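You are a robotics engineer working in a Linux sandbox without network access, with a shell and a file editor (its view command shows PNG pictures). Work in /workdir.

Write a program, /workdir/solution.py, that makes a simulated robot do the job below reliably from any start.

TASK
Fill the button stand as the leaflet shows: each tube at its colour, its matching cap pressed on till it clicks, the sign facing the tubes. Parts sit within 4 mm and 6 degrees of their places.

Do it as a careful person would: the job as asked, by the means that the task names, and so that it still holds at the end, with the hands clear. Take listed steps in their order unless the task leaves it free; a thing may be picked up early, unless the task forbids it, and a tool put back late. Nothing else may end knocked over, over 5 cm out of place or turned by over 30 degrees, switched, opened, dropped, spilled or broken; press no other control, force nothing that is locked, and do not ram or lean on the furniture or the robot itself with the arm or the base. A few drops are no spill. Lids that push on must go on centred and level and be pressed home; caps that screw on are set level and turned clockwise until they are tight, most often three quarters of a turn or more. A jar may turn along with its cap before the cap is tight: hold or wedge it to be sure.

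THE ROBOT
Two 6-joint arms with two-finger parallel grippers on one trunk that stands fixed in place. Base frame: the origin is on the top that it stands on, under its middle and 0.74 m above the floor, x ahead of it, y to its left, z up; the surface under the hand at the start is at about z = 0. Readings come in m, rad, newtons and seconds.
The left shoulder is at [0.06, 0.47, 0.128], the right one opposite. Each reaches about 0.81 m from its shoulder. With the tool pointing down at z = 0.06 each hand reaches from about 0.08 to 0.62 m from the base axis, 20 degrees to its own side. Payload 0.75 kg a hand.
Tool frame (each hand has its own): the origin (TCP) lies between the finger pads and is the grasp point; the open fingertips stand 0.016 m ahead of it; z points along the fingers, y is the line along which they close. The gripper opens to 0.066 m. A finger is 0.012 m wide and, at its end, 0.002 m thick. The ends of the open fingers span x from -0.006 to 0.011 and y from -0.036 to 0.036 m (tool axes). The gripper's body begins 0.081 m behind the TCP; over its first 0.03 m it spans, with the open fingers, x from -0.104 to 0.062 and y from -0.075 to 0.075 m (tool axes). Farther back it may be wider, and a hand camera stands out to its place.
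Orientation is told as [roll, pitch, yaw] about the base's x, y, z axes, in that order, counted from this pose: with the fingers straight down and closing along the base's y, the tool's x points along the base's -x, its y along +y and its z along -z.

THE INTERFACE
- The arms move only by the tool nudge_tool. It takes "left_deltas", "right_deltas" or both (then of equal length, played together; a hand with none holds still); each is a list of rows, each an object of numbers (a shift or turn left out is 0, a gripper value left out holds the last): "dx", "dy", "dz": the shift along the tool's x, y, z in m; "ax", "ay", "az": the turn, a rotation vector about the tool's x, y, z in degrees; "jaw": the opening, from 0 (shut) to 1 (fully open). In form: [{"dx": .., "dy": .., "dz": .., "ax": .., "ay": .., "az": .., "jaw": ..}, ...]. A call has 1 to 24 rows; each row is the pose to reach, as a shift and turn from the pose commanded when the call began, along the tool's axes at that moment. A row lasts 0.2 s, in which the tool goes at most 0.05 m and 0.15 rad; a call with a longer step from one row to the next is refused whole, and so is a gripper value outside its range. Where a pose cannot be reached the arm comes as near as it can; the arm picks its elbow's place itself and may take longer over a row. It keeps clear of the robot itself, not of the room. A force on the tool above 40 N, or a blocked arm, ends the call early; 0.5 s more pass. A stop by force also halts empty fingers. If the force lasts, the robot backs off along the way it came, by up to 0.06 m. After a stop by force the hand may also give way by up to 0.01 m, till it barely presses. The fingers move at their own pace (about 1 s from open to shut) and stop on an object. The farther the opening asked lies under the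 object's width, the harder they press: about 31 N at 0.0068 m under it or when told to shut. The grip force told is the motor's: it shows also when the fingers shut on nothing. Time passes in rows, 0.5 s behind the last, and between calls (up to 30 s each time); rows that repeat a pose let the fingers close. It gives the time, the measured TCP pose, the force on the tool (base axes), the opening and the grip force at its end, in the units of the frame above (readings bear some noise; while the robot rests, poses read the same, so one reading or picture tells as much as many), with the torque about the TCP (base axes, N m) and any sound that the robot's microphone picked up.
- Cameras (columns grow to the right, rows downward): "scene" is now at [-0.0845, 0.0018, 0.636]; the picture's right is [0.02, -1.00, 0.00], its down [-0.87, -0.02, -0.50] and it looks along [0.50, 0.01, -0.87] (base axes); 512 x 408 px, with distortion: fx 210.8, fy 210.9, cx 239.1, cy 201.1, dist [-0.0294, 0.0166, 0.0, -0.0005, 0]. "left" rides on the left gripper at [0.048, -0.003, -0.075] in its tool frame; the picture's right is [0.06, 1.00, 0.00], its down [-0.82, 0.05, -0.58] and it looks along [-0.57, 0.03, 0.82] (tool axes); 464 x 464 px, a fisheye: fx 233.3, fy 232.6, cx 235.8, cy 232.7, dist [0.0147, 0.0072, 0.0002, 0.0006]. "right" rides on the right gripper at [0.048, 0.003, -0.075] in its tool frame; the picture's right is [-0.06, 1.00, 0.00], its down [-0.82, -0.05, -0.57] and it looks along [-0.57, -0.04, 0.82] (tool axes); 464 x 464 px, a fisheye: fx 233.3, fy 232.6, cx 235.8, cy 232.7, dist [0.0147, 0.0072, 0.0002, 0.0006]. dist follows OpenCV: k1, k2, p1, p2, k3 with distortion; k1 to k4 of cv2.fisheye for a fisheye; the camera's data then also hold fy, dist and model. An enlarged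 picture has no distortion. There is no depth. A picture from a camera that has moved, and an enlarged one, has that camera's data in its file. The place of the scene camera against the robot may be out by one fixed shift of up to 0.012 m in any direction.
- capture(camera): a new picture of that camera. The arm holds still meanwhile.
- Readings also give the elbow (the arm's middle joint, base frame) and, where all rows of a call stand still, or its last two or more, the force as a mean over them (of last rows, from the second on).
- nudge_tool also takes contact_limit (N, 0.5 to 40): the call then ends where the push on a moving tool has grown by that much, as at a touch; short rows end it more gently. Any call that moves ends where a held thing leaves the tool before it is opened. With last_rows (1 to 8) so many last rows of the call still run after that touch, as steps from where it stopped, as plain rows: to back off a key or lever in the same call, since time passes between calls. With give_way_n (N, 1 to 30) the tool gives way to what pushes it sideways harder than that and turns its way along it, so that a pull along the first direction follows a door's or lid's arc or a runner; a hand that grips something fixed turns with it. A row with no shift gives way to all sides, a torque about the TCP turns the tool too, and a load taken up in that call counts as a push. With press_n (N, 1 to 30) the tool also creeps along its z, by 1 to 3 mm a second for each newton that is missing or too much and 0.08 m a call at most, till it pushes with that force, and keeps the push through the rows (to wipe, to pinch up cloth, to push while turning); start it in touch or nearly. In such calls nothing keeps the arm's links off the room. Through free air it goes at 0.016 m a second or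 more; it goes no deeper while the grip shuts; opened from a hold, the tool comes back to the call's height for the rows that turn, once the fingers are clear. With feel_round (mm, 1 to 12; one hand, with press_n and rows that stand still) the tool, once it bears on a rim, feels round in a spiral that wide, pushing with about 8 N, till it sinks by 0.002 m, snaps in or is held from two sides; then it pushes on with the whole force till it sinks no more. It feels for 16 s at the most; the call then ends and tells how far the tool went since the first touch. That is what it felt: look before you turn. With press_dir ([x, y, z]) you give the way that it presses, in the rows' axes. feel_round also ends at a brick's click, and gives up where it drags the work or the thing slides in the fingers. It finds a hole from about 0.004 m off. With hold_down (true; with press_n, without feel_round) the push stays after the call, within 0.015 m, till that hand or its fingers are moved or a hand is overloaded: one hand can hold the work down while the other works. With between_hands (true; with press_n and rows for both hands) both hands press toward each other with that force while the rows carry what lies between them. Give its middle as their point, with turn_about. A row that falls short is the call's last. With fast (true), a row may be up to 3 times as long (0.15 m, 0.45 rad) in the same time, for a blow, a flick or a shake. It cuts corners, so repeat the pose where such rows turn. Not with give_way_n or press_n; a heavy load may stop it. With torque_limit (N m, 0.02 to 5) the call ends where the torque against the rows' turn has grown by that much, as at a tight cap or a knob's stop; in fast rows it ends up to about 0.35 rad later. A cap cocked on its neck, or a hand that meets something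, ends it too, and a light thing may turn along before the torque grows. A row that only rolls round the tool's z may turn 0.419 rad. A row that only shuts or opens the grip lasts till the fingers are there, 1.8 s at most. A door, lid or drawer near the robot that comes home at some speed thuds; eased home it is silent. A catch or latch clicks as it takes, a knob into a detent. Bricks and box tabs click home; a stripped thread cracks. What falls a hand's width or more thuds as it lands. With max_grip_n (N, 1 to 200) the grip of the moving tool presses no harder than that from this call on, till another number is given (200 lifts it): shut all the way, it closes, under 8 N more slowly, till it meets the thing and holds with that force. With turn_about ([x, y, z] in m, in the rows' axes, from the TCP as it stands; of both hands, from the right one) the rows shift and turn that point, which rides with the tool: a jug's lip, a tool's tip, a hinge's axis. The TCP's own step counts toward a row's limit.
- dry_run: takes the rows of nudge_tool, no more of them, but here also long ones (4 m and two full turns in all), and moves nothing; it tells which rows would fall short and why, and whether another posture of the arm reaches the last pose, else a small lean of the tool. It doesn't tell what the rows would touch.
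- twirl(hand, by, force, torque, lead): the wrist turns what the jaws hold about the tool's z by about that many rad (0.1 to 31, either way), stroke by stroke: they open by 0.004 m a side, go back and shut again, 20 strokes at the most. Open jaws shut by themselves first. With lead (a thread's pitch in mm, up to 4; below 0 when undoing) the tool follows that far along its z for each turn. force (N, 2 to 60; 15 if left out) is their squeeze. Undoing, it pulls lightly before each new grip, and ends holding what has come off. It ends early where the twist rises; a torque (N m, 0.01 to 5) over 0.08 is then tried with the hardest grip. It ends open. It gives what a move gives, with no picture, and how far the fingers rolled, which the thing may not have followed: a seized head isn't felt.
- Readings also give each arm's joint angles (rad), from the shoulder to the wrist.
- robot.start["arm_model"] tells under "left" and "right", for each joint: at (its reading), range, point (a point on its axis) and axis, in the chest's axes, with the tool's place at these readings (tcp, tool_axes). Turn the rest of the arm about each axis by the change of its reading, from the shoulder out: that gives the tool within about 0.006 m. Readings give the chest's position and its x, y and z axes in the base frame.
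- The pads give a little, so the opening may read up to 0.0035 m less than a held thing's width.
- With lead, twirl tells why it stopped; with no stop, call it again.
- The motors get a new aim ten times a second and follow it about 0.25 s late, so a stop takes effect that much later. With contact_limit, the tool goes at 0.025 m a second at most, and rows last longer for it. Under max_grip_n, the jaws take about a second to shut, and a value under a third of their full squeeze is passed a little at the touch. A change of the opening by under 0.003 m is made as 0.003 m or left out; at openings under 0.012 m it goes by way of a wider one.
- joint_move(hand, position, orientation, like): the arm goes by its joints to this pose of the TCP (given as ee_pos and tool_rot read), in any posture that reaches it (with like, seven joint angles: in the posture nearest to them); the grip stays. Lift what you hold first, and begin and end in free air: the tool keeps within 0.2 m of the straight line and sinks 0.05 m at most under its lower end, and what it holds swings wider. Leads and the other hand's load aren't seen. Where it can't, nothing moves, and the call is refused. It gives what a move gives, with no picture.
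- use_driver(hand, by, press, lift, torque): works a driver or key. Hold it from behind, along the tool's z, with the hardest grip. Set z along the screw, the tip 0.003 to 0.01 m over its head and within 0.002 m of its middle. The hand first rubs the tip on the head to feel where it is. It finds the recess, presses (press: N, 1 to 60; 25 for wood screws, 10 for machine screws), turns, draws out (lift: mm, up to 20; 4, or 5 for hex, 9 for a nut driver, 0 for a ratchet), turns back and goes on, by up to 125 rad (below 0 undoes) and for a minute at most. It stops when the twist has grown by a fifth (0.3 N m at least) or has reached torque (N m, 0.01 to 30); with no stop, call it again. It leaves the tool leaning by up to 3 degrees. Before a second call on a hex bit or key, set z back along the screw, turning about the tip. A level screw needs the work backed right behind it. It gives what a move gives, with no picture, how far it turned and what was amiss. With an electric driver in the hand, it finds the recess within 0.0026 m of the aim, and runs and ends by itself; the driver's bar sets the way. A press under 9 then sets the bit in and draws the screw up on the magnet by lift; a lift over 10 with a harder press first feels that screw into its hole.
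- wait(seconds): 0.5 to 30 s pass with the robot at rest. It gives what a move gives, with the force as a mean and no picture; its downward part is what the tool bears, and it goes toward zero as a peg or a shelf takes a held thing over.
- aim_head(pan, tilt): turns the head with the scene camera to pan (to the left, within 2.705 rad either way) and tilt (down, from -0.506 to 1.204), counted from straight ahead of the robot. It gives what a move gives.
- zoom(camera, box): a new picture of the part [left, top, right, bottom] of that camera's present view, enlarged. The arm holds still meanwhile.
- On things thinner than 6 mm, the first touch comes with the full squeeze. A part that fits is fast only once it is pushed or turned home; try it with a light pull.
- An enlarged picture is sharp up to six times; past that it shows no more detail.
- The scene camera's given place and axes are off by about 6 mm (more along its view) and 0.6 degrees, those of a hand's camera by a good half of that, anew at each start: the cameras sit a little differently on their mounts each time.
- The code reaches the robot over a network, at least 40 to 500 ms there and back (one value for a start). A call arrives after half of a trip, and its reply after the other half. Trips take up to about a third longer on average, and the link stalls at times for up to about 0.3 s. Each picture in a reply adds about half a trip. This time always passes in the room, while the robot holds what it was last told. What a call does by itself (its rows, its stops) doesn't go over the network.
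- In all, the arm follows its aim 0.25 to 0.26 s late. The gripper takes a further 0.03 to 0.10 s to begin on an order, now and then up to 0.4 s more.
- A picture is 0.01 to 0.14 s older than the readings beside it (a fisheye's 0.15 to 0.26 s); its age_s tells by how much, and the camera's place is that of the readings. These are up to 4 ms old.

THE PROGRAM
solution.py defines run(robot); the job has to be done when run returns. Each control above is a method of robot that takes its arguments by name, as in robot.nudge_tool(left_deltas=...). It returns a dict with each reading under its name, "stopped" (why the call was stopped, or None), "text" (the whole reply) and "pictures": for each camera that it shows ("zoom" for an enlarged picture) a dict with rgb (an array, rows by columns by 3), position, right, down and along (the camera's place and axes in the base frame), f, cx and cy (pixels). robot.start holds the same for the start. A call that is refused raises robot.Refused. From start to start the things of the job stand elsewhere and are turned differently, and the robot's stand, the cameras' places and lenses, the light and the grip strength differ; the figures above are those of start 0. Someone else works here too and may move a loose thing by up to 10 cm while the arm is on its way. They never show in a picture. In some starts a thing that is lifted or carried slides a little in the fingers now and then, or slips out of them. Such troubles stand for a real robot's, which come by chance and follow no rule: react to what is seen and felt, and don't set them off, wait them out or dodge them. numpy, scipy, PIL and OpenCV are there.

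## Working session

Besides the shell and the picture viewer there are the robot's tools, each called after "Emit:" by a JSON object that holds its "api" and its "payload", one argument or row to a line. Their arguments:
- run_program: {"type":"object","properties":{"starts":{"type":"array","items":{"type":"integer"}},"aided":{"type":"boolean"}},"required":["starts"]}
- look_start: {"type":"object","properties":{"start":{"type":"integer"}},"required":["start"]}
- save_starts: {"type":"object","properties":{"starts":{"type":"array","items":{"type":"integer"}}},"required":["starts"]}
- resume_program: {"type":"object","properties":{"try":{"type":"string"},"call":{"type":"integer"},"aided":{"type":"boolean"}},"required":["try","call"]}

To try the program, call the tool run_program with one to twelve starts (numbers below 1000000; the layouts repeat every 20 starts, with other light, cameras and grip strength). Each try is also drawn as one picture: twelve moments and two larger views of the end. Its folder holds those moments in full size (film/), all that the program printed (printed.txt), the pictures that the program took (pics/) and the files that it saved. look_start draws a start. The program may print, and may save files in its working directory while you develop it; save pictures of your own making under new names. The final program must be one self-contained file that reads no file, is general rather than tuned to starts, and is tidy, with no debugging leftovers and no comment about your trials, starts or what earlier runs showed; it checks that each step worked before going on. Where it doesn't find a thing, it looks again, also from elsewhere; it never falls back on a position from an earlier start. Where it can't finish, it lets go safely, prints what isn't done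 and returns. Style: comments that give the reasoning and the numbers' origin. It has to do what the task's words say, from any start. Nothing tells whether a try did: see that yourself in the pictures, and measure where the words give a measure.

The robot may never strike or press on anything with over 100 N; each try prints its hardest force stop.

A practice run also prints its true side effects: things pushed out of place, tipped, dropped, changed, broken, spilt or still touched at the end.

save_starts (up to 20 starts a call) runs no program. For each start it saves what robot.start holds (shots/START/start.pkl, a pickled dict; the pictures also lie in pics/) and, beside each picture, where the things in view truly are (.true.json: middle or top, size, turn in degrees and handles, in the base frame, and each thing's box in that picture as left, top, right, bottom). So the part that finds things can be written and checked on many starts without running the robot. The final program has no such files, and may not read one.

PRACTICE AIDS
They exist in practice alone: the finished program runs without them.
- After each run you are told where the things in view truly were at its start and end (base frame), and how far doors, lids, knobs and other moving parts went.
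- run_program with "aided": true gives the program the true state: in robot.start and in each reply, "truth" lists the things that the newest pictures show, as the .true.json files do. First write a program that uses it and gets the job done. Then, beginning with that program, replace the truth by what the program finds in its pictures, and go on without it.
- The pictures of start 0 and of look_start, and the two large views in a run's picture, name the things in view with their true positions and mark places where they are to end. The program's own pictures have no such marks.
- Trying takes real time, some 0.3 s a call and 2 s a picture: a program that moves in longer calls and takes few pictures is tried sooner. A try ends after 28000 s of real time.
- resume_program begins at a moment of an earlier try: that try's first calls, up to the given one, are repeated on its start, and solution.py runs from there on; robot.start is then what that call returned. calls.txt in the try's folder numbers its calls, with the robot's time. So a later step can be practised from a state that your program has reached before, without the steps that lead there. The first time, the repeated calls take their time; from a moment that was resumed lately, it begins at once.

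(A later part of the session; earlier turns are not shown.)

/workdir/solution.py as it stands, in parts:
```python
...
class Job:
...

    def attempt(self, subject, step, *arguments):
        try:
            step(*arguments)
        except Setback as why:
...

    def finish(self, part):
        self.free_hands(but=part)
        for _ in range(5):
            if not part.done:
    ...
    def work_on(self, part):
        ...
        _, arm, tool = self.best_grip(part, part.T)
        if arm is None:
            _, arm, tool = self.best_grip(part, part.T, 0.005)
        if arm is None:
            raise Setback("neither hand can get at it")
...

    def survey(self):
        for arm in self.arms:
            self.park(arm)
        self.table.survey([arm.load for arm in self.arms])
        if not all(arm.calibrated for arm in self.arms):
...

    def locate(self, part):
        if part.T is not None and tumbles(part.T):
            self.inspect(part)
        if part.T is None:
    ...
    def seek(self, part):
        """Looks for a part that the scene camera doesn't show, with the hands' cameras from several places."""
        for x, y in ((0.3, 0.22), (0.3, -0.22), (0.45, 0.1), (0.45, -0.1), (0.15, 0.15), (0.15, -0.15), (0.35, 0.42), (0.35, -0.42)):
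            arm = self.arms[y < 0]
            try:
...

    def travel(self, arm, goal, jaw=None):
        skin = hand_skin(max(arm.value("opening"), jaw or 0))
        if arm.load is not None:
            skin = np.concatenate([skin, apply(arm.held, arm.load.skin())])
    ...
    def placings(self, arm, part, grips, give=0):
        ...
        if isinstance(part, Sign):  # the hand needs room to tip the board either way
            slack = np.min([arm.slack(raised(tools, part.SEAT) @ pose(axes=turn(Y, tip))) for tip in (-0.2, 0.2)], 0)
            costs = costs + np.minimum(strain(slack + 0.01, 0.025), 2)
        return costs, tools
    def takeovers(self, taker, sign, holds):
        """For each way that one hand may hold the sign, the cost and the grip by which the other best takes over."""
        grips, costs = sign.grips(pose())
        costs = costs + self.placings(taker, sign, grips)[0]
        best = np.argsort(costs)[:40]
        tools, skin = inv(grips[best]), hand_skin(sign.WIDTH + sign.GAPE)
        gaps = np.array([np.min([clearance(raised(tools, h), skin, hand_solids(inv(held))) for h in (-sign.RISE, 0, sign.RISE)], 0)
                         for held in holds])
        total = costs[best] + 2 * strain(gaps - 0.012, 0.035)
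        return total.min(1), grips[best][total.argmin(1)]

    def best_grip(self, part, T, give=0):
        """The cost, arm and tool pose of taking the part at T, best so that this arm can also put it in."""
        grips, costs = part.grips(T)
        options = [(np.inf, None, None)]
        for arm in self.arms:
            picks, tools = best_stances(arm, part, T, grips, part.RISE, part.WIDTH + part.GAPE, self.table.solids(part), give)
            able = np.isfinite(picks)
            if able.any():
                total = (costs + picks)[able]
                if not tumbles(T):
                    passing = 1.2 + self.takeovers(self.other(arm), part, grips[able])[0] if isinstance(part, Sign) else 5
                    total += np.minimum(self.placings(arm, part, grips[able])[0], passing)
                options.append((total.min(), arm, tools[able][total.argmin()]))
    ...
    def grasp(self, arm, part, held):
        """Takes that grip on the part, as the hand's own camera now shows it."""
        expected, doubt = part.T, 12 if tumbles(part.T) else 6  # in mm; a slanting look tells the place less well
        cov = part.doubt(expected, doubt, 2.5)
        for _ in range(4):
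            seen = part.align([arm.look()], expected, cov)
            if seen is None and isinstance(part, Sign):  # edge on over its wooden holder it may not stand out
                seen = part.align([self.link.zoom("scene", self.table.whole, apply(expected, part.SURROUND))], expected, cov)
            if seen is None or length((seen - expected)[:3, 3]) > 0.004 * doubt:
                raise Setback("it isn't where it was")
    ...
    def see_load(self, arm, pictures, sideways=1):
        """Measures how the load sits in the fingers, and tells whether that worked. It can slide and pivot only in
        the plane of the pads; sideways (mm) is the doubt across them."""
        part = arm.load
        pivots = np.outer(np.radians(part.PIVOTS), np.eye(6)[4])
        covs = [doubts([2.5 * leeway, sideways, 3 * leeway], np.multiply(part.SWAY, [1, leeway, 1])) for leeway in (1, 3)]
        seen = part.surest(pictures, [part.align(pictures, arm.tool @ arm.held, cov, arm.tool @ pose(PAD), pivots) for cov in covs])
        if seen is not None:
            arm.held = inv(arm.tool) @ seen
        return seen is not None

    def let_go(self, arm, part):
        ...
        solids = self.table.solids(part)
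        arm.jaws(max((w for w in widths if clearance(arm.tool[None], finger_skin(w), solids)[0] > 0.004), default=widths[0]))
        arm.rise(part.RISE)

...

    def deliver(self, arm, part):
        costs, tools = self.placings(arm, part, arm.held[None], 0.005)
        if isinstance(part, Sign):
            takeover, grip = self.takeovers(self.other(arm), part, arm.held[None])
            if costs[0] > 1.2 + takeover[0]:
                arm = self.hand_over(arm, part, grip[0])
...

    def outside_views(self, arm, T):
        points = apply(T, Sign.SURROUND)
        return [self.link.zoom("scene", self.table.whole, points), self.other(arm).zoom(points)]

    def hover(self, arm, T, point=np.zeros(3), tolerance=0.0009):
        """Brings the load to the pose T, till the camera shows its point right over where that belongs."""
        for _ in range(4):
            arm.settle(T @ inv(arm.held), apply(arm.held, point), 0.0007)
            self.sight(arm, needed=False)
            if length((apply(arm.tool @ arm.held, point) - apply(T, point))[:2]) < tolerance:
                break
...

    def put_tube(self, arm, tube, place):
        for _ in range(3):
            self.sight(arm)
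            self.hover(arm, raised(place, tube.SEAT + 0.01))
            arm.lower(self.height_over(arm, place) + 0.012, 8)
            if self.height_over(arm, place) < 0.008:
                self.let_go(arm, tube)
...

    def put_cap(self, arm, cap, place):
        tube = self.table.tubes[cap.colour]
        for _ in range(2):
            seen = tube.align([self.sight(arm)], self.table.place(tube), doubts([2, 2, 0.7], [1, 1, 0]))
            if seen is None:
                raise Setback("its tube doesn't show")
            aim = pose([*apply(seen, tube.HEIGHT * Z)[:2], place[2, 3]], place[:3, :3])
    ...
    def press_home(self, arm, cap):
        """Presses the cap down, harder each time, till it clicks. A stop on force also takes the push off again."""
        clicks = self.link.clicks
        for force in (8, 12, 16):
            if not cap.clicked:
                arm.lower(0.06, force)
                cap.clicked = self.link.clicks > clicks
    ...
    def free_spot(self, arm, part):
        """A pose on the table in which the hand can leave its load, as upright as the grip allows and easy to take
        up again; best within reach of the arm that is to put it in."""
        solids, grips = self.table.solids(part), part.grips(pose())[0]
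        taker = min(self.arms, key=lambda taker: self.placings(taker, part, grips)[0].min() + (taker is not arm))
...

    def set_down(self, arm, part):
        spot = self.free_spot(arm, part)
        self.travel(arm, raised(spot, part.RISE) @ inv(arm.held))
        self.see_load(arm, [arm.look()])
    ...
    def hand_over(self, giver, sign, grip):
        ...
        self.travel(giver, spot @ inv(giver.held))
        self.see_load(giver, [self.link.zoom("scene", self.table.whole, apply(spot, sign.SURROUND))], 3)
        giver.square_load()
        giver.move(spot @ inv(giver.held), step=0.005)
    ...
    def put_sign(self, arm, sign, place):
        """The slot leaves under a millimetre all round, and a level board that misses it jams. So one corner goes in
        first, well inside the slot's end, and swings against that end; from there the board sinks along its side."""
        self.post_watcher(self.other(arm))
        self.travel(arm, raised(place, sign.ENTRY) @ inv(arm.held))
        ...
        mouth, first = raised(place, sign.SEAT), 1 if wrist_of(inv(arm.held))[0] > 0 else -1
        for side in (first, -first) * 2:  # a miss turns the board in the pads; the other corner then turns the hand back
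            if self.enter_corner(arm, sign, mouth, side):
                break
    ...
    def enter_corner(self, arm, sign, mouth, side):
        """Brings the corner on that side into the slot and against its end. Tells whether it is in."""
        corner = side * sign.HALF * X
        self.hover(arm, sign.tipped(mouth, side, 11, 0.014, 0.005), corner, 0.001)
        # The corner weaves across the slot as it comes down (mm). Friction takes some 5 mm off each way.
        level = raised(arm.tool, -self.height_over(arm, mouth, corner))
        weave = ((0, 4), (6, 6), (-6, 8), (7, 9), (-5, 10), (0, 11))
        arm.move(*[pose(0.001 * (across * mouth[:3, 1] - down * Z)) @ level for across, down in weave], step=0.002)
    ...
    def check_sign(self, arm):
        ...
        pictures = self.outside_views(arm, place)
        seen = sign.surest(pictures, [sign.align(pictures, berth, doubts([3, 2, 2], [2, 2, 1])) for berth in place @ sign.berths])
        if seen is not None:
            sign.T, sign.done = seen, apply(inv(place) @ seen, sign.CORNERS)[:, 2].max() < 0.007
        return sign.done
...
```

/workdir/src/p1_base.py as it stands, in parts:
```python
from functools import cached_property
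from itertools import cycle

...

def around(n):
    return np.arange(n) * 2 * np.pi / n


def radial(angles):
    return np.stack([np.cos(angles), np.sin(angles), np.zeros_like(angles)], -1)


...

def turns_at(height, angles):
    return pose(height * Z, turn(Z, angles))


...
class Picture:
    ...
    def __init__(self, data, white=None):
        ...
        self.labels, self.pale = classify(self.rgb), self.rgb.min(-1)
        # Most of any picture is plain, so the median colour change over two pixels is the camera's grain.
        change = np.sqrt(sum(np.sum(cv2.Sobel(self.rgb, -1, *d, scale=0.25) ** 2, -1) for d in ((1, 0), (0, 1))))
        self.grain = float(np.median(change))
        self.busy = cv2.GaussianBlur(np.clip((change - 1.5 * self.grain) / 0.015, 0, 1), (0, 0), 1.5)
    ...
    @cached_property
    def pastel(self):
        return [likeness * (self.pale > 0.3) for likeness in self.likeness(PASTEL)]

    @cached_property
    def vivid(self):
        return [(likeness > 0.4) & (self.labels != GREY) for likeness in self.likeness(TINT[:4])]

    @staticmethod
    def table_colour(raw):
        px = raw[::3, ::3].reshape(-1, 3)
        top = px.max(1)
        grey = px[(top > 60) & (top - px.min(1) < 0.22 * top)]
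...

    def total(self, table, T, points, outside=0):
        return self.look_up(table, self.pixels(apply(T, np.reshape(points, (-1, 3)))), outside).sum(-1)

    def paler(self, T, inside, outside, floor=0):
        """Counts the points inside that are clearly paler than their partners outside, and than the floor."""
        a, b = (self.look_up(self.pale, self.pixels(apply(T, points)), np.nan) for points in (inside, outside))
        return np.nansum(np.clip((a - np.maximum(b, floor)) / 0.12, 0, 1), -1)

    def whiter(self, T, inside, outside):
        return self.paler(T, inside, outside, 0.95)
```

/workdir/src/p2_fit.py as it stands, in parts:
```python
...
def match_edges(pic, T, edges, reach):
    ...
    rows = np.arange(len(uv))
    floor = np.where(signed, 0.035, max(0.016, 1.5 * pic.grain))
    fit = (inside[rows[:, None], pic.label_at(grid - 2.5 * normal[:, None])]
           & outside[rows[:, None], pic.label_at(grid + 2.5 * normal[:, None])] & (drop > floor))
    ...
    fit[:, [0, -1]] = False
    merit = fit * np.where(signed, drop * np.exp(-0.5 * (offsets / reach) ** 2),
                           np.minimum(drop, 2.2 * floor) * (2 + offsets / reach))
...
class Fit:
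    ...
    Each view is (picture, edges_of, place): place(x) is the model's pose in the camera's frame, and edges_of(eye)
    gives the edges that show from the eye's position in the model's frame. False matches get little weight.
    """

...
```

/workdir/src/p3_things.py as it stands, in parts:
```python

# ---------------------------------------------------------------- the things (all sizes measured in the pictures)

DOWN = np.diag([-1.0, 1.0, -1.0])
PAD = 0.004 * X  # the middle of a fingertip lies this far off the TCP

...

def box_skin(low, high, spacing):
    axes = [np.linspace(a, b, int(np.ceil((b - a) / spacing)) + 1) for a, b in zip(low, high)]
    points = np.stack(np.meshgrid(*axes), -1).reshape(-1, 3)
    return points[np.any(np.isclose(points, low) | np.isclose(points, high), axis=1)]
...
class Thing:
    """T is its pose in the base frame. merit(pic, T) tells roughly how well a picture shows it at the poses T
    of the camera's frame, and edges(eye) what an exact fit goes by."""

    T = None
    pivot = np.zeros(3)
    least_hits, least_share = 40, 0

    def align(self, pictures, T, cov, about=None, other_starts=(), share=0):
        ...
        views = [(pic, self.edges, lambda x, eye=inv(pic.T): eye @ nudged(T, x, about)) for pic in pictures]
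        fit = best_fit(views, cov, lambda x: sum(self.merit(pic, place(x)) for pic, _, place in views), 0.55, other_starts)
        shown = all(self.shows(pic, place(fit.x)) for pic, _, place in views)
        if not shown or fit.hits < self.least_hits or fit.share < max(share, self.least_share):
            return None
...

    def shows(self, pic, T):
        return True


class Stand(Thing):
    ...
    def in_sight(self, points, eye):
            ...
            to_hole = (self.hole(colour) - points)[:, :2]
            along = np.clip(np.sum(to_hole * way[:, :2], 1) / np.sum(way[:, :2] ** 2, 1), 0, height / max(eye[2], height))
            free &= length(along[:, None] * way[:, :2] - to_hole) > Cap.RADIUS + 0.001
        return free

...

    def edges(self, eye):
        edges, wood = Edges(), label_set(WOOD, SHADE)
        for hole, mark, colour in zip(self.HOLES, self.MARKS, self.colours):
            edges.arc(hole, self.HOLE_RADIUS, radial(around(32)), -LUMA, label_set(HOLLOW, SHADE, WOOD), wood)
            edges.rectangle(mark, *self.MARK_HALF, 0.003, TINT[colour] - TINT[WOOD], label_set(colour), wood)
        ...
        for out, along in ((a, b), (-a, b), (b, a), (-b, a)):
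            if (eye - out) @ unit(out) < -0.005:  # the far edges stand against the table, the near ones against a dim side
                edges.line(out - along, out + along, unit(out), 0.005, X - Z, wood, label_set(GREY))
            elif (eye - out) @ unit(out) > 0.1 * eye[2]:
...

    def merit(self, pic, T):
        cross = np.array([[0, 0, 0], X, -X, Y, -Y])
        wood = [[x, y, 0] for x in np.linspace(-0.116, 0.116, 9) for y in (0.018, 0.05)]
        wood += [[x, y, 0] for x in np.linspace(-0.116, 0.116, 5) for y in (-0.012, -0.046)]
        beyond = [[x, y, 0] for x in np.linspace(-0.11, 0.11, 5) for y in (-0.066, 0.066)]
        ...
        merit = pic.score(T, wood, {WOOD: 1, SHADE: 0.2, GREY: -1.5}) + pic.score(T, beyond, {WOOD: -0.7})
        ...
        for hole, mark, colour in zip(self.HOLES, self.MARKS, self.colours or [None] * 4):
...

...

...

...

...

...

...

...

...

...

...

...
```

```bash
cd /workdir/dev; python3 - <<'E'
from ed import *
# ================= p1
sub('''from functools import cached_property
from itertools''','''"""Fills the button stand: four tubes into the holes of their colours, a cap onto each, then the sign into its slot.

The play is small (2 mm round a tube, about 1 mm round the sign), while the arms' readings are out by several
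millimetres and degrees. So nothing is put in by the readings alone:

- Models of the things are laid over the pictures, first roughly by colour, then exactly by their edges.
- The stand is the common reference. The scene camera finds it and everything else. Each hand's camera finds it
  too, which tells where that hand truly is, and it sees how the load sits in the fingers.
- Grips and ways are chosen by cost, from the arms' reach and the room that the other things leave.
- Each step ends with a check. One that fails raises Setback; the table is then surveyed again, and the work goes on
  from wherever the part is found: moved, fallen over, still in a hand, or in its place but not home.

Lengths are in metres, angles in radians and forces in newtons unless said otherwise. The robot's figures come from
its description; the things' sizes and colours were measured on the kit.
"""
from functools import cached_property
from itertools''')
sub('''def around(n):
''','''def around(n):
    """n angles, evenly spread round the circle."""
''')
sub('''def radial(angles):
''','''def radial(angles):
    """Level unit vectors at these bearings."""
''')
sub('''def turns_at(height, angles):
''','''def turns_at(height, angles):
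    """Level poses at that height over the origin, one for each angle."""
''')
sub('''        # Most of any picture is plain, so the median colour change over two pixels is the camera's grain.
''','''        # Most of any picture is plain, so the median colour change over two pixels is the camera's grain.
        # A pixel is busy where the change is well above that: a clear tube's edges add only a few hundredths.
''')
sub('''    def pastel(self):
''','''    def pastel(self):
        """For each colour, how much each pixel looks like its buttons through a tube's wall."""
''')
sub('''    def vivid(self):
''','''    def vivid(self):
        """For each colour, the pixels that look like its bare button, in light or shade."""
''')
sub('''    def table_colour(raw):
''','''    def table_colour(raw):
        """The table is the largest grey area; in a picture without it, a middle grey has to do."""
''')
sub('''    def total(self, table, T, points, outside=0):
''','''    def total(self, table, T, points, outside=0):
        """Like score, for a table that holds a value for each pixel."""
''')
sub('''        """Counts the points inside that are clearly paler than their partners outside, and than the floor."""
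''','''        """Counts the points inside that are paler than their partners outside, and than the floor.

        A step of 0.12 of the table's brightness, which is well clear of the grain, counts in full.
        """
''')
sub('''    def whiter(self, T, inside, outside):
''','''    def whiter(self, T, inside, outside):
        """White things are also paler than the table."""
''')
# ================= p2
sub('''    def whiter(self, T, inside, outside):
        """White things are also paler than the table."""
        return self.paler(T, inside, outside, 0.95)
''','''    def whiter(self, T, inside, outside):
        """White things are also paler than the table."""
        return self.paler(T, inside, outside, 0.95)

''')
sub('''    floor = np.where(signed, 0.035, max(0.016, 1.5 * pic.grain))
''','''    # A step of known colour is plain to see; an outline of clear or white plastic may barely rise over the grain.
    floor = np.where(signed, 0.035, max(0.016, 1.5 * pic.grain))
''')
sub('''    merit = fit * np.where(signed, drop''','''    # Of known steps the strong and near one wins, of outlines the outer one.
    merit = fit * np.where(signed, drop''')
sub('''    gives the edges that show from the eye's position in the model's frame. False matches get little weight.
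''','''    gives the edges that show from the eye's position in the model's frame. The search for edges narrows from round
    to round (reaches, in pixels), and false matches get little weight. Afterwards hits counts the edge points that
    fit within a pixel, and share is their part of all that were in view.
''')
# ================= p3
sub("the things (all sizes measured in the pictures)","the things")
sub("PAD = 0.004 * X  # the middle of a fingertip lies this far off the TCP","PAD = 0.004 * X  # a fingertip spans x from -1 to 9 mm, so its middle lies this far off the TCP")
sub('''def box_skin(low, high, spacing):
''','''def box_skin(low, high, spacing):
    """Points on a box's faces, at most that far apart; with a wide spacing, just its corners."""
''')
sub('''    of the camera's frame, and edges(eye) what an exact fit goes by."""
''','''    of the camera's frame, and edges(eye) what an exact fit goes by.

    A merit counts sample points that look as they should; least_merit is about half of what a clear view gives.
    A fit counts from least_hits edge points on, if they are least_share of those in view.
    """
''')
sub('''        fit = best_fit(views, cov, lambda x: sum(self.merit(pic, place(x)) for pic, _, place in views), 0.55, other_starts)
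''','''        fit = best_fit(views, cov, lambda x: sum(self.merit(pic, place(x)) for pic, _, place in views), 0.55,
                       other_starts)
''')
sub('''    def shows(self, pic, T):
        return True
''','''    def shows(self, pic, T):
        """A last test, by colour, of a pose that the edges gave."""
        return True
''')
sub('''            along = np.clip(np.sum(to_hole * way[:, :2], 1) / np.sum(way[:, :2] ** 2, 1), 0, height / max(eye[2], height))
''','''            along = np.clip(np.sum(to_hole * way[:, :2], 1) / np.sum(way[:, :2] ** 2, 1),
                            0, height / max(eye[2], height))
''')
sub('''    def edges(self, eye):
        edges, wood = Edges(), label_set(WOOD, SHADE)
''','''    def edges(self, eye):
        """The holes' rims, the colour marks, the slot and the top's outline."""
        edges, wood = Edges(), label_set(WOOD, SHADE)
''')
sub('''            if (eye - out) @ unit(out) < -0.005:  # the far edges stand against the table, the near ones against a dim side
''','''            if (eye - out) @ unit(out) < -0.005:  # a far edge stands against the table, a near one against a dim side
''')
sub('''    def merit(self, pic, T):
        cross = np''','''    def merit(self, pic, T):
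        """Wood on its top and none beyond, a dark slot, and dark holes or their tubes beside the colour marks."""
        cross = np''')
sub('''        merit += pic.score(T, self.SLOT + np.linspace(-0.06, 0.06, 5)[:, None] * X, {HOLLOW: 0.5, SHADE: 0.5, GREY: -0.5})
''','''        merit += pic.score(T, self.SLOT + np.linspace(-0.06, 0.06, 5)[:, None] * X,
                           {HOLLOW: 0.5, SHADE: 0.5, GREY: -0.5})
''')
sub('''    def merit(self, pic, T):
        def border(by):
''','''    def merit(self, pic, T):
        """It is whiter just inside its foot and its sides than just outside."""
        def border(by):
''')
sub('''    """A thing to be put in. WIDTH lies between the fingers, which open by GAPE more to take it. The hand looks
    at it from RISE above the grip. It goes SEAT deep into its place, which is first seen from ENTRY above.
    In the fingers it may turn by about SWAY degrees about the tool's axes, and by any of PIVOTS after a knock."""
''','''    """A thing to be put in.

    It is gripped at the height GRIP, with WIDTH between the fingers, which open by GAPE more to take it. The hand
    looks at it from RISE above the grip. It goes SEAT deep into its place, which is first seen from ENTRY above.
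    In the fingers it may turn by about SWAY degrees about the tool's axes, and by any of PIVOTS after a knock.
    """
''')
sub('''    def least_opening(self):
''','''    def least_opening(self):
        """Fingers that read less than this are empty; the pads give by up to 3.5 mm."""
''')
sub('''    One that has fallen lies on its side, with its x axis straight down, or upside down.
''','''    The button's face lies at the height TOP, and the fingertips reach DEPTH past the grip. One that has fallen lies
    on its side, with its x axis straight down, or upside down. It is then gripped at one of the heights FALLEN_GRIPS,
    and FALLEN_SHARE of its edges have to show. From sure_merit on, an upright one needs no second thought.
''')
sub('''        self.shades = (GREEN, BOARD) if colour == GREEN else (colour,)  # in shadow, green is as dark as the sign's board
''','''        self.shades = (GREEN, BOARD) if colour == GREEN else (colour,)  # shaded green is as dark as the sign's board
''')
sub('''    def doubt(self, T, mm, height):
        return doubts([mm, mm, height], [0.5, 0.5, 1.5''','''    def doubt(self, T, mm, height):
        """The covariance of a place that is known within mm; only for one on its side does its turn matter."""
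        return doubts([mm, mm, height], [0.5, 0.5, 1.5''')
sub('''        return grips, np.minimum(table_costs(tools).min(1), 4) + 10 * np.repeat(self.GRIP - np.array(self.FALLEN_GRIPS), 72)
''','''        lowness = np.repeat(self.GRIP - np.array(self.FALLEN_GRIPS), 72)
        return grips, np.minimum(table_costs(tools).min(1), 4) + 10 * lowness
''')
sub('''    def button_merit(self, pic, T):
''','''    def button_merit(self, pic, T):
        """Its colour within the button's radius, and not beyond."""
''')
sub('''class Tube(RoundPart):
''','''class Tube(RoundPart):
    """A clear tube full of buttons. It is gripped near its top, so that the fingers end clear of the stand."""

''')
sub('''    WIDTH, GRIP, DEPTH, RISE, SEAT, ENTRY = 0.032, 0.070, 0.014, 0.052, Stand.HOLE_DEPTH, 0.108
''','''    WIDTH, GRIP, DEPTH, RISE, SEAT = 0.032, 0.070, 0.014, 0.052, Stand.HOLE_DEPTH
    ENTRY = 0.108  # its foot is then 18 mm over the tubes that are already in
''')
sub('''    def clues(self, pic):
        return pic.pastel''','''    def clues(self, pic):
        """Where a fallen one may be."""
        return pic.pastel''')
sub('''        return self.button_merit(pic, T) + sum(gain * pic.total(pic.busy, T, points + offset * unit(outward), 0.3)
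                                               for offset, gain in ((-0.004, 0.1), (-0.0005, 0.2), (0.0015, -0.2), (0.004, -0.1)))
''','''        gains = ((-0.004, 0.1), (-0.0005, 0.2), (0.0015, -0.2), (0.004, -0.1))  # by the distance from the outline
        return self.button_merit(pic, T) + sum(gain * pic.total(pic.busy, T, points + offset * unit(outward), 0.3)
                                               for offset, gain in gains)
''')
sub('''class Cap(RoundPart):
''','''class Cap(RoundPart):
    """A white cup, BODY high, with a button on top. It is gripped by its wall, with the fingertips above its rim."""

''')
sub('''    SWAY = (0.15, 3, 0.15)
''','''    SWAY = (0.15, 3, 0.15)  # the flat pads leave it free only to nod
''')
sub('''        if eye[2] > self.BODY:  # the button, whose edges are rounded, leads the fit: the shadow can pass for the outline
            edges.cylinder(eye, self.BUTTON, self.BODY + 0.001, self.TOP - 0.0004, TINT[self.colour] - 1.3, colour, ~colour)
''','''        if eye[2] > self.BODY:  # the button, whose edges are rounded, leads the fit: a shadow can pass for the outline
            edges.cylinder(eye, self.BUTTON, self.BODY + 0.001, self.TOP - 0.0004,
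                           TINT[self.colour] - 1.3, colour, ~colour)
''')
sub('''    def far_merit(self, pic, T):
        return self.button_merit(pic, T) + 0.5''','''    def far_merit(self, pic, T):
        """From afar an upright cap is a button in a white ring."""
        return self.button_merit(pic, T) + 0.5''')
sub('''            return [point for by in way * np.array([0.0015, 0.004, 0.012]) for s in np.linspace(-1, 1, 9)
                    for point in ([0.06 * s, 0, self.HEIGHT + by], *([side * (self.HALF + by), 0, 0.095 + 0.055 * s] for side in (-1, 1)))]
''','''            return [point for by in way * np.array([0.0015, 0.004, 0.012]) for s in np.linspace(-1, 1, 9)
                    for point in ([0.06 * s, 0, self.HEIGHT + by],
                                  *([side * (self.HALF + by), 0, 0.095 + 0.055 * s] for side in (-1, 1)))]
''')
sub('''        merit = pic.score(T, strip, wood) - 0.25 * sum(pic.score(T, strip + y * Y, wood) for y in (-0.008, -0.004, 0.004, 0.008))
''','''        beside = sum(pic.score(T, strip + y * Y, wood) for y in (-0.008, -0.004, 0.004, 0.008))
        merit = pic.score(T, strip, wood) - 0.25 * beside
''')
sub('''    def face_merit(self, pic, T, inside, outside):
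''','''    def face_merit(self, pic, T, inside, outside):
        """Its front is green and its back bare wood."""
''')
# ================= p4
sub('''OPEN = 0.066
''','''OPEN = 0.066  # the gripper's full opening
''')
sub('''def finger_edges(eye=None):
    """The outline of the fully open fingertips as the hand's camera sees it, in the tool frame."""
''','''def finger_edges(_eye=None):
    """The outline of the fully open fingertips in the tool frame. The hand's camera always sees the same one."""
''')
sub('''    """The robot's controls, and the newest readings of any reply."""
''','''    """The robot's controls, the newest readings of any reply, and a count of the clicks that were heard."""
''')
sub('''        """An enlarged picture of that part of the picture whole in which the points lie."""
''','''        """An enlarged picture of that part of the picture whole in which the points lie; sixfold at the most."""
''')
sub('''    the whole arm against the scene camera's frame, and a small rest that holds only near where it was seen.
''','''    the whole arm against the scene camera's frame, and a small rest that holds only near where it was seen.
    At first the joints are doubted by 1 to 2 degrees each, which adds up to the 2 to 6 degrees told for the hand,
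    and the shift by 8 mm, the scene camera's error.
''')
sub('''    def reading(self):
''','''    def reading(self):
        """The tool's pose as the motors tell it."""
''')
sub('''    def tool(self):
''','''    def tool(self):
        """The tool's pose as it truly is, by the best estimate."""
''')
sub('''        cov = doubts([3] * 3, [0.3] * 3)
''','''        cov = doubts([3] * 3, [0.3] * 3)  # the error told for a hand's camera
''')
sub('''        for k in range(0, len(readings), 24):
''','''        for k in range(0, len(readings), 24):  # the most rows that a call takes
''')
sub('''        way = untwist(inv(first) @ self.reading)
''','''        # The local part of the hand's error fades over some 0.15 m of travel.
        way = untwist(inv(first) @ self.reading)
''')
sub('''        """Goes through the true poses on straight lines, by at most step (m) a row, easing in and out."""
''','''        """Goes through the true poses on straight lines, by at most step (m) a row, easing in and out.

        Half of the 0.05 m and most of the 0.15 rad that a row may have keep the soft arm close to its way.
        """
''')
sub('''        """Runs rows through the readings. They count from where the hand stands, not from its last command,
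        so every move also makes good what the soft joints fell short by before."""
''','''        """Runs rows through the readings, and checks that the load is still there and nothing stopped the arm.

        The rows count from where the hand stands, not from its last command, so every move also makes good what
        the soft joints fell short by before.
        """
''')
# ================= p5
sub('''# ---------------------------------------------------------------- choosing grips and ways
''','''
# ---------------------------------------------------------------- choosing grips and ways
# All costs share one scale, on which 1 is as bad as a margin that has just run out.
''')
sub('''    return [Solid(T @ pose([x, 0, z]), half, height) for x, z, half, height in (
        (0.004, -0.02, (0.012, 0.035), 0.036), (0.004, -0.081, (0.019, 0.06), 0.061), (0.05, -0.09, (0.015, 0.02), 0.028),
        (-0.021, -0.111, (0.083, 0.075), 0.03), (-0.008, -0.26, (0.053, 0.05), 0.15))]
''','''    return [Solid(T @ pose([x, 0, z]), half, height) for x, z, half, height in (
        (0.004, -0.02, (0.012, 0.035), 0.036), (0.004, -0.081, (0.019, 0.06), 0.061),
        (0.05, -0.09, (0.015, 0.02), 0.028), (-0.021, -0.111, (0.083, 0.075), 0.03),
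        (-0.008, -0.26, (0.053, 0.05), 0.15))]
''')
sub('''    """The fingers, the gripper's body and the wrist of a hand at the tool pose T."""''','''    """The fingertips, the fingers, the camera, the gripper's body and the wrist of a hand at the tool pose T."""''')
sub('''    """How ill the arm can stand at each of the tool poses, and rise straight up from there by that much."""
''','''    """How ill the arm can stand at each of the tool poses, and rise straight up from there by that much.

    Ample are 50 mm of reach and 18 mm of room round the hand; give loosens both. Rolled wrists cost a little, and
    so does a pose near one at which a step failed.
    """
''')
sub('''    Toward its ends, which may lie closer to things than that, the margin tapers off.
''','''    The margin covers the arm's lag and the error of its readings. Toward the way's ends, which may lie closer to
    things than that, it tapers off.
''')
# ================= p6
sub('''# Places all over the part of the table that the hands reach, in random order.''','''# Places all over the part of the table that the hands reach, in random order; 3 mm is about a pixel from afar.''')
sub('''def best_of(finds):
''','''def best_of(finds):
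    """The best of the pairs (merit, pose)."""
''')
sub('''    def is_near_place(self, part):
''','''    def is_near_place(self, part):
        """Whether it is in its place, home or not: 12 mm is more than the errors, and less than a hole's radius."""
''')
sub('''        foot = (whole.pale[:-3]''','''        # The leaflet faces the robot, give or take 40 degrees; its foot is a step from white down to the table.
        foot = (whole.pale[:-3]''')
sub('''        pictures = [self.link.zoom("scene", whole, box_skin(''','''        # The left and the right half of what the hands reach, with some overlap.
        pictures = [self.link.zoom("scene", whole, box_skin(''')
sub('''                merit, T = best_of([(merit, T), *(find for pic in pictures for find in self.spot_fallen(part, pic, places))])
''','''                fallen = [find for pic in pictures for find in self.spot_fallen(part, pic, places)]
                merit, T = best_of([(merit, T), *fallen])
''')
sub('''        return best_of(best_match(pic, sign.far_merit, np.isin(pic.labels, face), 0.095, turns_at(sign.IN_HOLDER, around(36)),
                                  doubts([10, 10, 0], [0, 0, 6]), self.levels(places)[0][1])
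                       for face in ([BOARD], [SHADE, HOLLOW]))
''','''        """Seeks the sign in its holder, by the middle of its front or of its back."""
        (_, on_table), _ = self.levels(places)
        return best_of(best_match(pic, sign.far_merit, np.isin(pic.labels, face), 0.095,
                                  turns_at(sign.IN_HOLDER, around(36)), doubts([10, 10, 0], [0, 0, 6]), on_table)
                       for face in ([BOARD], [SHADE, HOLLOW]))
''')
sub('''        return best_of(best_match(pic, part.far_merit, pic.labels == part.colour, level + part.TOP, pose(level * Z)[None],
                                  doubts([3, 3, 0], [0, 0, 0]), some) for level, some in self.levels(places))
''','''        """Seeks an upright tube or cap by the button on its top."""
        return best_of(best_match(pic, part.far_merit, pic.labels == part.colour, level + part.TOP,
                                  pose(level * Z)[None], doubts([3, 3, 0], [0, 0, 0]), some)
                       for level, some in self.levels(places))
''')
sub('''                if T is not None and tumbles(T) == 1:
                    ways = nudged(T, np.outer(around(2), np.eye(6)[5]), pose(part.middle(T)))
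                    merit, T = best_of(refine(pic, part.merit, way, part.doubt(T, mm, 1)) for way in ways for mm in (3, 10))
                if merit >= part.least_merit and part.align([pic], T, part.doubt(T, 3, 2.5), share=part.FALLEN_SHARE) is not None:
                    yield merit, T
''','''                if T is not None and tumbles(T) == 1:  # it may lie either way round
                    both = nudged(T, np.outer(around(2), np.eye(6)[5]), pose(part.middle(T)))
                    merit, T = best_of(refine(pic, part.merit, way, part.doubt(T, mm, 1))
                                       for way in both for mm in (3, 10))
                if (merit >= part.least_merit
                        and part.align([pic], T, part.doubt(T, 3, 2.5), share=part.FALLEN_SHARE) is not None):
                    yield merit, T
''')
sub('''    def orient_sign(self, pic):
''','''    def orient_sign(self, pic):
        """Fits the sign by its edges. Unless it is in the stand, it is upright in its holder (160 x 60 x 30 mm)."""
''')
E
cd ..; ./build.sh; grep -n "" src/p7_job.py | sed -n '1,12p'
```

```text
1959 solution.py
1:
2:
3:# ---------------------------------------------------------------- the job
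4:
5:class Job:
6:    def __init__(self, robot):
7:        self.link = Link(robot)
8:        self.arms = [Arm(self.link, "left"), Arm(self.link, "right")]
9:        self.table = Table(self.link)
10:
11:    def run(self):
12:        table = self.table
```

```bash
cd /workdir/dev; python3 - <<'E'
from ed import *
sub('''class Job:
''','''class Job:
    """The steps of the work, in the order in which they follow on each other."""

''')
sub('''    def run(self):
        table = self.table
''','''    def run(self):
        """Puts in all parts, ends with both hands empty and clear, and tells what isn't done."""
        table = self.table
''')
sub('''    def attempt(self, subject, step, *arguments):
''','''    def attempt(self, subject, step, *arguments):
        """Runs a step. If it fails, that is told, and the hands' poses are marked as ones to avoid."""
''')
sub('''    def finish(self, part):
''','''    def finish(self, part):
        """A part may need several turns: one to stand it up, one to bring it within the other hand's reach."""
''')
sub('''        if arm is None:
            _, arm, tool = self.best_grip(part, part.T, 0.005)
''','''        if arm is None:  # with 5 mm less reach and room to spare
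            _, arm, tool = self.best_grip(part, part.T, 0.005)
''')
sub('''    def survey(self):
        for arm in self.arms:
''','''    def survey(self):
        """Looks over the table with the hands out of the way. The first time, the arms are also calibrated."""
        for arm in self.arms:
''')
sub('''    def locate(self, part):
''','''    def locate(self, part):
        """Makes sure of the part's pose where the scene camera leaves it open."""
''')
sub('''        for x, y in ((0.3, 0.22), (0.3, -0.22), (0.45, 0.1), (0.45, -0.1), (0.15, 0.15), (0.15, -0.15), (0.35, 0.42), (0.35, -0.42)):
''','''        for x, y in ((0.3, 0.22), (0.3, -0.22), (0.45, 0.1), (0.45, -0.1),  # together they cover what the hands reach
                     (0.15, 0.15), (0.15, -0.15), (0.35, 0.42), (0.35, -0.42)):
''')
sub('''    def travel(self, arm, goal, jaw=None):
''','''    def travel(self, arm, goal, jaw=None):
        """Takes the hand and its load to the tool pose, clear of the things and of the other hand."""
''')
sub('''        gaps = np.array([np.min([clearance(raised(tools, h), skin, hand_solids(inv(held))) for h in (-sign.RISE, 0, sign.RISE)], 0)
                         for held in holds])
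''','''        gaps = np.array([np.min([clearance(raised(tools, h), skin, hand_solids(inv(held)))
                                 for h in (-sign.RISE, 0, sign.RISE)], 0) for held in holds])
''')
sub('''        """The cost, arm and tool pose of taking the part at T, best so that this arm can also put it in."""
        grips, costs = part.grips(T)
        options = [(np.inf, None, None)]
        for arm in self.arms:
            picks, tools = best_stances(arm, part, T, grips, part.RISE, part.WIDTH + part.GAPE, self.table.solids(part), give)
''','''        """The cost, arm and tool pose of taking the part at T, best so that this arm can also put it in.

        Else it has to be passed on: the sign from hand to hand, a tube or a cap by way of the table.
        """
        grips, costs = part.grips(T)
        options, solids = [(np.inf, None, None)], self.table.solids(part)
        for arm in self.arms:
            picks, tools = best_stances(arm, part, T, grips, part.RISE, part.WIDTH + part.GAPE, solids, give)
''')
sub('''                    passing = 1.2 + self.takeovers(self.other(arm), part, grips[able])[0] if isinstance(part, Sign) else 5
''','''                    passing = self.takeovers(self.other(arm), part, grips[able])[0] if isinstance(part, Sign) else 5
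''')
sub('''        """For each way that one hand may hold the sign, the cost and the grip by which the other best takes over."""
''','''        """For each way that one hand may hold the sign, the cost and the grip by which the other best takes over.

        The passing itself costs 1.2, a little more than putting the sign in at the very end of an arm's reach.
        """
''')
sub('''        return total.min(1), grips[best][total.argmin(1)]
''','''        return 1.2 + total.min(1), grips[best][total.argmin(1)]
''')
sub("            if costs[0] > 1.2 + takeover[0]:","            if costs[0] > takeover[0]:")
sub('''            slack = np.min([arm.slack(raised(tools, part.SEAT) @ pose(axes=turn(Y, tip))) for tip in (-0.2, 0.2)], 0)
''','''            slack = np.min([arm.slack(raised(tools, part.SEAT) @ pose(axes=turn(Y, tip))) for tip in (-0.2, 0.2)], 0)
''')
sub('''                seen = part.align([self.link.zoom("scene", self.table.whole, apply(expected, part.SURROUND))], expected, cov)
''','''                seen = part.align([self.scene_view(expected)], expected, cov)
''')
sub('''        self.see_load(giver, [self.link.zoom("scene", self.table.whole, apply(spot, sign.SURROUND))], 3)
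''','''        self.see_load(giver, [self.scene_view(spot)], 3)
''')
sub('''    def outside_views(self, arm, T):
        points = apply(T, Sign.SURROUND)
        return [self.link.zoom("scene", self.table.whole, points), self.other(arm).zoom(points)]
''','''    def scene_view(self, T):
        """The scene camera's enlarged picture of the sign at T."""
        return self.link.zoom("scene", self.table.whole, apply(T, Sign.SURROUND))

    def outside_views(self, arm, T):
        return [self.scene_view(T), self.other(arm).zoom(apply(T, Sign.SURROUND))]
''')
sub('''        """Takes that grip on the part, as the hand's own camera now shows it."""
''','''        """Takes that grip on the part, as the hand's own camera now shows it.

        The open fingers leave 11 mm or more on each side. The hand is aimed within 1.5 mm, so that they hardly
        shift the part as they close, and they don't close if it is over 6 mm off.
        """
''')
sub('''        covs = [doubts([2.5 * leeway, sideways, 3 * leeway], np.multiply(part.SWAY, [1, leeway, 1])) for leeway in (1, 3)]
        seen = part.surest(pictures, [part.align(pictures, arm.tool @ arm.held, cov, arm.tool @ pose(PAD), pivots) for cov in covs])
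''','''        covs = [doubts([2.5 * leeway, sideways, 3 * leeway], np.multiply(part.SWAY, [1, leeway, 1]))
                for leeway in (1, 3)]  # as it was gripped, or after it has slid
        seen = part.surest(pictures, [part.align(pictures, arm.tool @ arm.held, cov, arm.tool @ pose(PAD), pivots)
                                      for cov in covs])
''')
sub('''        arm.jaws(max((w for w in widths if clearance(arm.tool[None], finger_skin(w), solids)[0] > 0.004), default=widths[0]))
''','''        free = [width for width in widths if clearance(arm.tool[None], finger_skin(width), solids)[0] > 0.004]
        arm.jaws(max(free, default=widths[0]))
''')
sub('''    def deliver(self, arm, part):
''','''    def deliver(self, arm, part):
        """Takes the load to its place, or passes it on if this hand can't put it in with the grip that it has."""
''')
sub('''        """Brings the load to the pose T, till the camera shows its point right over where that belongs."""
''','''        """Brings the load to the pose T, till the camera shows its point right over where that belongs.

        The tolerance is under half of a tube's play in its hole; the rest is for the drift on the way down.
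        """
''')
sub('''    def put_tube(self, arm, tube, place):
''','''    def put_tube(self, arm, tube, place):
        """Aims from 10 mm over the hole and goes down till the tube bears. On the rim it would stand 26 mm high.

        The move aims 12 mm too deep, since the soft arm has to bend that much to feel the bottom.
        """
''')
sub('''    def put_cap(self, arm, cap, place):
''','''    def put_cap(self, arm, cap, place):
        """Aims at the tube's mouth as it is seen, for the tube has play in its hole, and comes down gently.

        A cap that bears less than half of its seat above its place is round the tube, and can be pressed home.
        """
''')
sub('''    def set_down(self, arm, part):
''','''    def set_down(self, arm, part):
        """Leaves the load on a free spot of the table, and lets go only once it bears there."""
''')
sub('''        """A pose on the table in which the hand can leave its load, as upright as the grip allows and easy to take
        up again; best within reach of the arm that is to put it in."""
''','''        """A pose on the table in which the hand can leave its load.

        It is as upright as the grip allows and easy to take up again, best for the arm that is to put it in.
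        """
''')
sub('''        """Measures how the load sits in the fingers, and tells whether that worked. It can slide and pivot only in
        the plane of the pads; sideways (mm) is the doubt across them."""
''','''        """Measures how the load sits in the fingers, and tells whether that worked.

        It can slide and pivot only in the plane of the pads; sideways (mm) is the doubt across them.
        """
''')
sub('''        """The slot leaves under a millimetre all round, and a level board that misses it jams. So one corner goes in
        first, well inside the slot's end, and swings against that end; from there the board sinks along its side."""
''','''        """Puts the sign into its slot, one corner first.

        The slot leaves about a millimetre all round, and a level board that misses it jams. So one corner goes in
        well inside the slot's end, and swings against that end; from there the board sinks along its side.
        """
''')
sub('''        for side in (first, -first) * 2:  # a miss turns the board in the pads; the other corner then turns the hand back
''','''        for side in (first, -first) * 2:  # a miss turns the board in the pads; the other corner turns the hand back
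''')
sub('''        """Brings the corner on that side into the slot and against its end. Tells whether it is in."""
''','''        """Brings the corner on that side into the slot and against its end. Tells whether it is in.

        Tipped by 11 degrees, the other corner stands 27 mm higher, well clear of the stand. The end counts as
        reached from 3 mm on; any farther off, the other corner would come down on the wood.
        """
''')
sub('''        seen = sign.surest(pictures, [sign.align(pictures, berth, doubts([3, 2, 2], [2, 2, 1])) for berth in place @ sign.berths])
''','''        seen = sign.surest(pictures, [sign.align(pictures, berth, doubts([3, 2, 2], [2, 2, 1]))
                                      for berth in place @ sign.berths])
''')
sub('''        """Presses the cap down, harder each time, till it clicks. A stop on force also takes the push off again."""
''','''        """Presses the cap down, harder each time, till it clicks. A stop on force also takes the push off again.

        The forces are from the low end of what push fits take, since the arm presses harder than it is told.
        """
''')
E
cd ..; ./build.sh; awk 'length>120 {print FNR": "length}' solution.py; python3 - <<'E'
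import ast,difflib
def norm(p):
    t=ast.parse(open(p).read())
    for n in ast.walk(t):
        if isinstance(n,(ast.FunctionDef,ast.ClassDef,ast.Module)) and ast.get_docstring(n): n.body=n.body[1:] or [ast.Pass()]
    return ast.unparse(t).splitlines()
for l in difflib.unified_diff(norm('old/before_tidy.py'),norm('solution.py'),n=0,lineterm=''):
    if not l.startswith('@@'): print(l[:200])
E
grep -n -B3 "^# -------" solution.py | cut -c1-100
```

```text
2012 solution.py
1047: 122
--- 
+++ 
-        return (grips, np.minimum(table_costs(tools).min(1), 4) + 10 * np.repeat(self.GRIP - np.array(self.FALLEN_GRIPS), 72))
+        lowness = np.repeat(self.GRIP - np.array(self.FALLEN_GRIPS), 72)
+        return (grips, np.minimum(table_costs(tools).min(1), 4) + 10 * lowness)
-    WIDTH, GRIP, DEPTH, RISE, SEAT, ENTRY = (0.032, 0.07, 0.014, 0.052, Stand.HOLE_DEPTH, 0.108)
+    WIDTH, GRIP, DEPTH, RISE, SEAT = (0.032, 0.07, 0.014, 0.052, Stand.HOLE_DEPTH)
+    ENTRY = 0.108
-        return self.button_merit(pic, T) + sum((gain * pic.total(pic.busy, T, points + offset * unit(outward), 0.3) for offset, gain in ((-0.004, 0.1), (-0.0005, 0.2), (0.0015, -0.2), (0.004, -0.1)))
+        gains = ((-0.004, 0.1), (-0.0005, 0.2), (0.0015, -0.2), (0.004, -0.1))
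+        return self.button_merit(pic, T) + sum((gain * pic.total(pic.busy, T, points + offset * unit(outward), 0.3) for offset, gain in gains))
-        merit = pic.score(T, strip, wood) - 0.25 * sum((pic.score(T, strip + y * Y, wood) for y in (-0.008, -0.004, 0.004, 0.008)))
+        beside = sum((pic.score(T, strip + y * Y, wood) for y in (-0.008, -0.004, 0.004, 0.008)))
+        merit = pic.score(T, strip, wood) - 0.25 * beside
-def finger_edges(eye=None):
+def finger_edges(_eye=None):
-                merit, T = best_of([(merit, T), *(find for pic in pictures for find in self.spot_fallen(part, pic, places))])
+                fallen = [find for pic in pictures for find in self.spot_fallen(part, pic, places)]
+                merit, T = best_of([(merit, T), *fallen])
-        return best_of((best_match(pic, sign.far_merit, np.isin(pic.labels, face), 0.095, turns_at(sign.IN_HOLDER, around(36)), doubts([10, 10, 0], [0, 0, 6]), self.levels(places)[0][1]) for face in 
+        (_, on_table), _ = self.levels(places)
+        return best_of((best_match(pic, sign.far_merit, np.isin(pic.labels, face), 0.095, turns_at(sign.IN_HOLDER, around(36)), doubts([10, 10, 0], [0, 0, 6]), on_table) for face in ([BOARD], [SHADE,
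-                    ways = nudged(T, np.outer(around(2), np.eye(6)[5]), pose(part.middle(T)))
-                    merit, T = best_of((refine(pic, part.merit, way, part.doubt(T, mm, 1)) for way in ways for mm in (3, 10)))
+                    both = nudged(T, np.outer(around(2), np.eye(6)[5]), pose(part.middle(T)))
+                    merit, T = best_of((refine(pic, part.merit, way, part.doubt(T, mm, 1)) for way in both for mm in (3, 10)))
-        return (total.min(1), grips[best][total.argmin(1)])
+        return (1.2 + total.min(1), grips[best][total.argmin(1)])
-        options = [(np.inf, None, None)]
+        options, solids = ([(np.inf, None, None)], self.table.solids(part))
-            picks, tools = best_stances(arm, part, T, grips, part.RISE, part.WIDTH + part.GAPE, self.table.solids(part), give)
+            picks, tools = best_stances(arm, part, T, grips, part.RISE, part.WIDTH + part.GAPE, solids, give)
-                    passing = 1.2 + self.takeovers(self.other(arm), part, grips[able])[0] if isinstance(part, Sign) else 5
+                    passing = self.takeovers(self.other(arm), part, grips[able])[0] if isinstance(part, Sign) else 5
-                seen = part.align([self.link.zoom('scene', self.table.whole, apply(expected, part.SURROUND))], expected, cov)
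+                seen = part.align([self.scene_view(expected)], expected, cov)
-        arm.jaws(max((w for w in widths if clearance(arm.tool[None], finger_skin(w), solids)[0] > 0.004), default=widths[0]))
+        free = [width for width in widths if clearance(arm.tool[None], finger_skin(width), solids)[0] > 0.004]
+        arm.jaws(max(free, default=widths[0]))
-            if costs[0] > 1.2 + takeover[0]:
+            if costs[0] > takeover[0]:
+    def scene_view(self, T):
+        return self.link.zoom('scene', self.table.whole, apply(T, Sign.SURROUND))
+
-        points = apply(T, Sign.SURROUND)
-        return [self.link.zoom('scene', self.table.whole, points), self.other(arm).zoom(points)]
+        return [self.scene_view(T), self.other(arm).zoom(apply(T, Sign.SURROUND))]
-        self.see_load(giver, [self.link.zoom('scene', self.table.whole, apply(spot, sign.SURROUND))], 3)
+        self.see_load(giver, [self.scene_view(spot)], 3)
21-from scipy.ndimage import map_coordinates
22-from scipy.spatial.transform import Rotation
23-
24:# ---------------------------------------------------------------- poses (4 x 4 matrices, singly 
--
103-    return round(np.arccos(np.clip(T[2, 2], -1, 1)) / (np.pi / 2))
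104-
105-
106:# ---------------------------------------------------------------- pictures
--
240-        return self.paler(T, inside, outside, 0.95)
241-
242-
243:# ---------------------------------------------------------------- laying models of things over 
--
390-    return np.diag(np.maximum(np.r_[np.multiply(mm, 0.001), np.radians(degrees)], 1e-5) ** 2)
391-
392-
393:# ---------------------------------------------------------------- the things
--
848-        merit += pic.paler(T, corner - steps * near, corner - steps * Z)
849-        return merit + self.far_merit(pic, T) + self.face_merit(pic, T, border(-1), border(1)) /
850-
851:# ---------------------------------------------------------------- the arms
--
1133-                break
1134-
1135-
1136:# ---------------------------------------------------------------- choosing grips and ways
--
1266-            return [*best[1:-1], goal]
1267-    raise Setback(f"the {arm.name} arm has no free way")
1268-
1269:# ---------------------------------------------------------------- what lies where
--
1460-            self.holder = [Solid(upright(sign.T, 0), (0.08, 0.03), 0.03)]
1461-
1462-
1463:# ---------------------------------------------------------------- the job
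```

```bash
cd /workdir/dev; python3 - <<'E'
from ed import *
sub("# ---------------------------------------------------------------- the arms","\n# ---------------------------------------------------------------- the arms")
sub("# ---------------------------------------------------------------- what lies where","\n# ---------------------------------------------------------------- what lies where")
sub('''    A merit counts sample points that look as they should; least_merit is about half of what a clear view gives.
    A fit counts from least_hits edge points on, if they are least_share of those in view.
''','''    A merit counts sample points that look as they should; least_merit lies between what the thing scores and what
    others score by chance. A fit counts from least_hits edge points on, if they are least_share of those in view.
''')
sub('''        Half of the 0.05 m and most of the 0.15 rad that a row may have keep the soft arm close to its way.
''','''        The steps stay under the 0.05 m and 0.15 rad that a row may have, so that the soft arm keeps to its way.
''')
sub("PAD = 0.004 * X  # a fingertip spans x from -1 to 9 mm, so its middle lies this far off the TCP","PAD = 0.004 * X  # the middle of a fingertip, which the hand's camera shows to span x from -1 to 9 mm")
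E
cd ..; ./build.sh; awk 'length>120 {print FNR": "$0}' solution.py; grep -n -i -E "\b(trial|run [0-9]|start [0-9]|earlier|debug|truth|aided|TODO|tuned)\b" solution.py
```

```text
2014 solution.py
1048:         self.held = pose(apply(self.held, grip) * [1, 0, 1], np.array([np.cross(across, up), across, up]).T) @ pose(-grip)
```

```bash
cd /workdir/dev; python3 - <<'E'
from ed import *
sub('''        self.held = pose(apply(self.held, grip) * [1, 0, 1], np.array([np.cross(across, up), across, up]).T) @ pose(-grip)
''','''        axes = np.array([np.cross(across, up), across, up]).T
        self.held = pose(apply(self.held, grip) * [1, 0, 1], axes) @ pose(-grip)
''')
E
cd ..; ./build.sh; cp -r src old/src_j
```

```text
2015 solution.py
```

Emit:
{"api": "run_program", "payload": {
  "starts": [200]
}}

```text
start 200: the program ran to its end; ended at 716 s after 358 calls; force stops 0; side effects: none; picture: runs/034_start200/film.png
truly, at the start (base frame, m): button stand middle [0.374, -0.044, 0.02], turned 59.0 degrees; red button tube middle [0.272, 0.271, 0.045], turned 178.0 degrees; yellow button tube middle [0.259, 0.212, 0.045], turned 80.0 degrees; green button tube middle [0.174, 0.058, 0.045], turned 1.0 degrees; blue button tube middle [0.431, 0.181, 0.045], turned -19.0 degrees; buttons sign middle [0.453, -0.293, 0.085], turned -95.0 degrees; red button cap middle [0.355, -0.302, 0.01], turned -96.0 degrees; yellow button cap middle [0.221, -0.192, 0.01], turned -1.0 degrees; green button cap middle [0.253, -0.277, 0.01], turned -143.0 degrees; blue button cap middle [0.113, -0.202, 0.01], turned 154.0 degrees; sign holder middle [0.453, -0.293, 0.015], turned -95.0 degrees; leaflet middle [0.632, 0.091, 0.133], turned -88.0 degrees
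truly, at the end (base frame, m): button stand middle [0.374, -0.044, 0.02], turned 59.0 degrees; red button tube middle [0.34, -0.126, 0.059], turned 146.0 degrees; yellow button tube middle [0.37, -0.074, 0.059], turned 108.0 degrees; green button tube middle [0.399, -0.026, 0.059], turned -16.0 degrees; blue button tube middle [0.428, 0.024, 0.059], turned -34.0 degrees; buttons sign middle [0.342, -0.024, 0.094], turned 59.0 degrees; red button cap middle [0.34, -0.126, 0.1], turned -127.0 degrees; yellow button cap middle [0.37, -0.074, 0.1], turned -42.0 degrees; green button cap middle [0.399, -0.026, 0.1], turned -173.0 degrees; blue button cap middle [0.428, 0.024, 0.1], turned 78.0 degrees; orange sieve middle [0.26, 0.508, 0.012], turned -65.0 degrees; purple sieve middle [0.385, 0.508, 0.012], turned 35.0 degrees; catch pan middle [0.26, 0.638, 0.012], turned -90.0 degrees; sign holder middle [0.452, -0.293, 0.015], turned -96.0 degrees; green sieve middle [0.385, 0.638, 0.012], turned -15.0 degrees; bead funnel middle [0.495, 0.66, 0.035], turned -90.0 degrees
yellow cap: it isn't where it was
All tubes, caps and the sign are in place.
```

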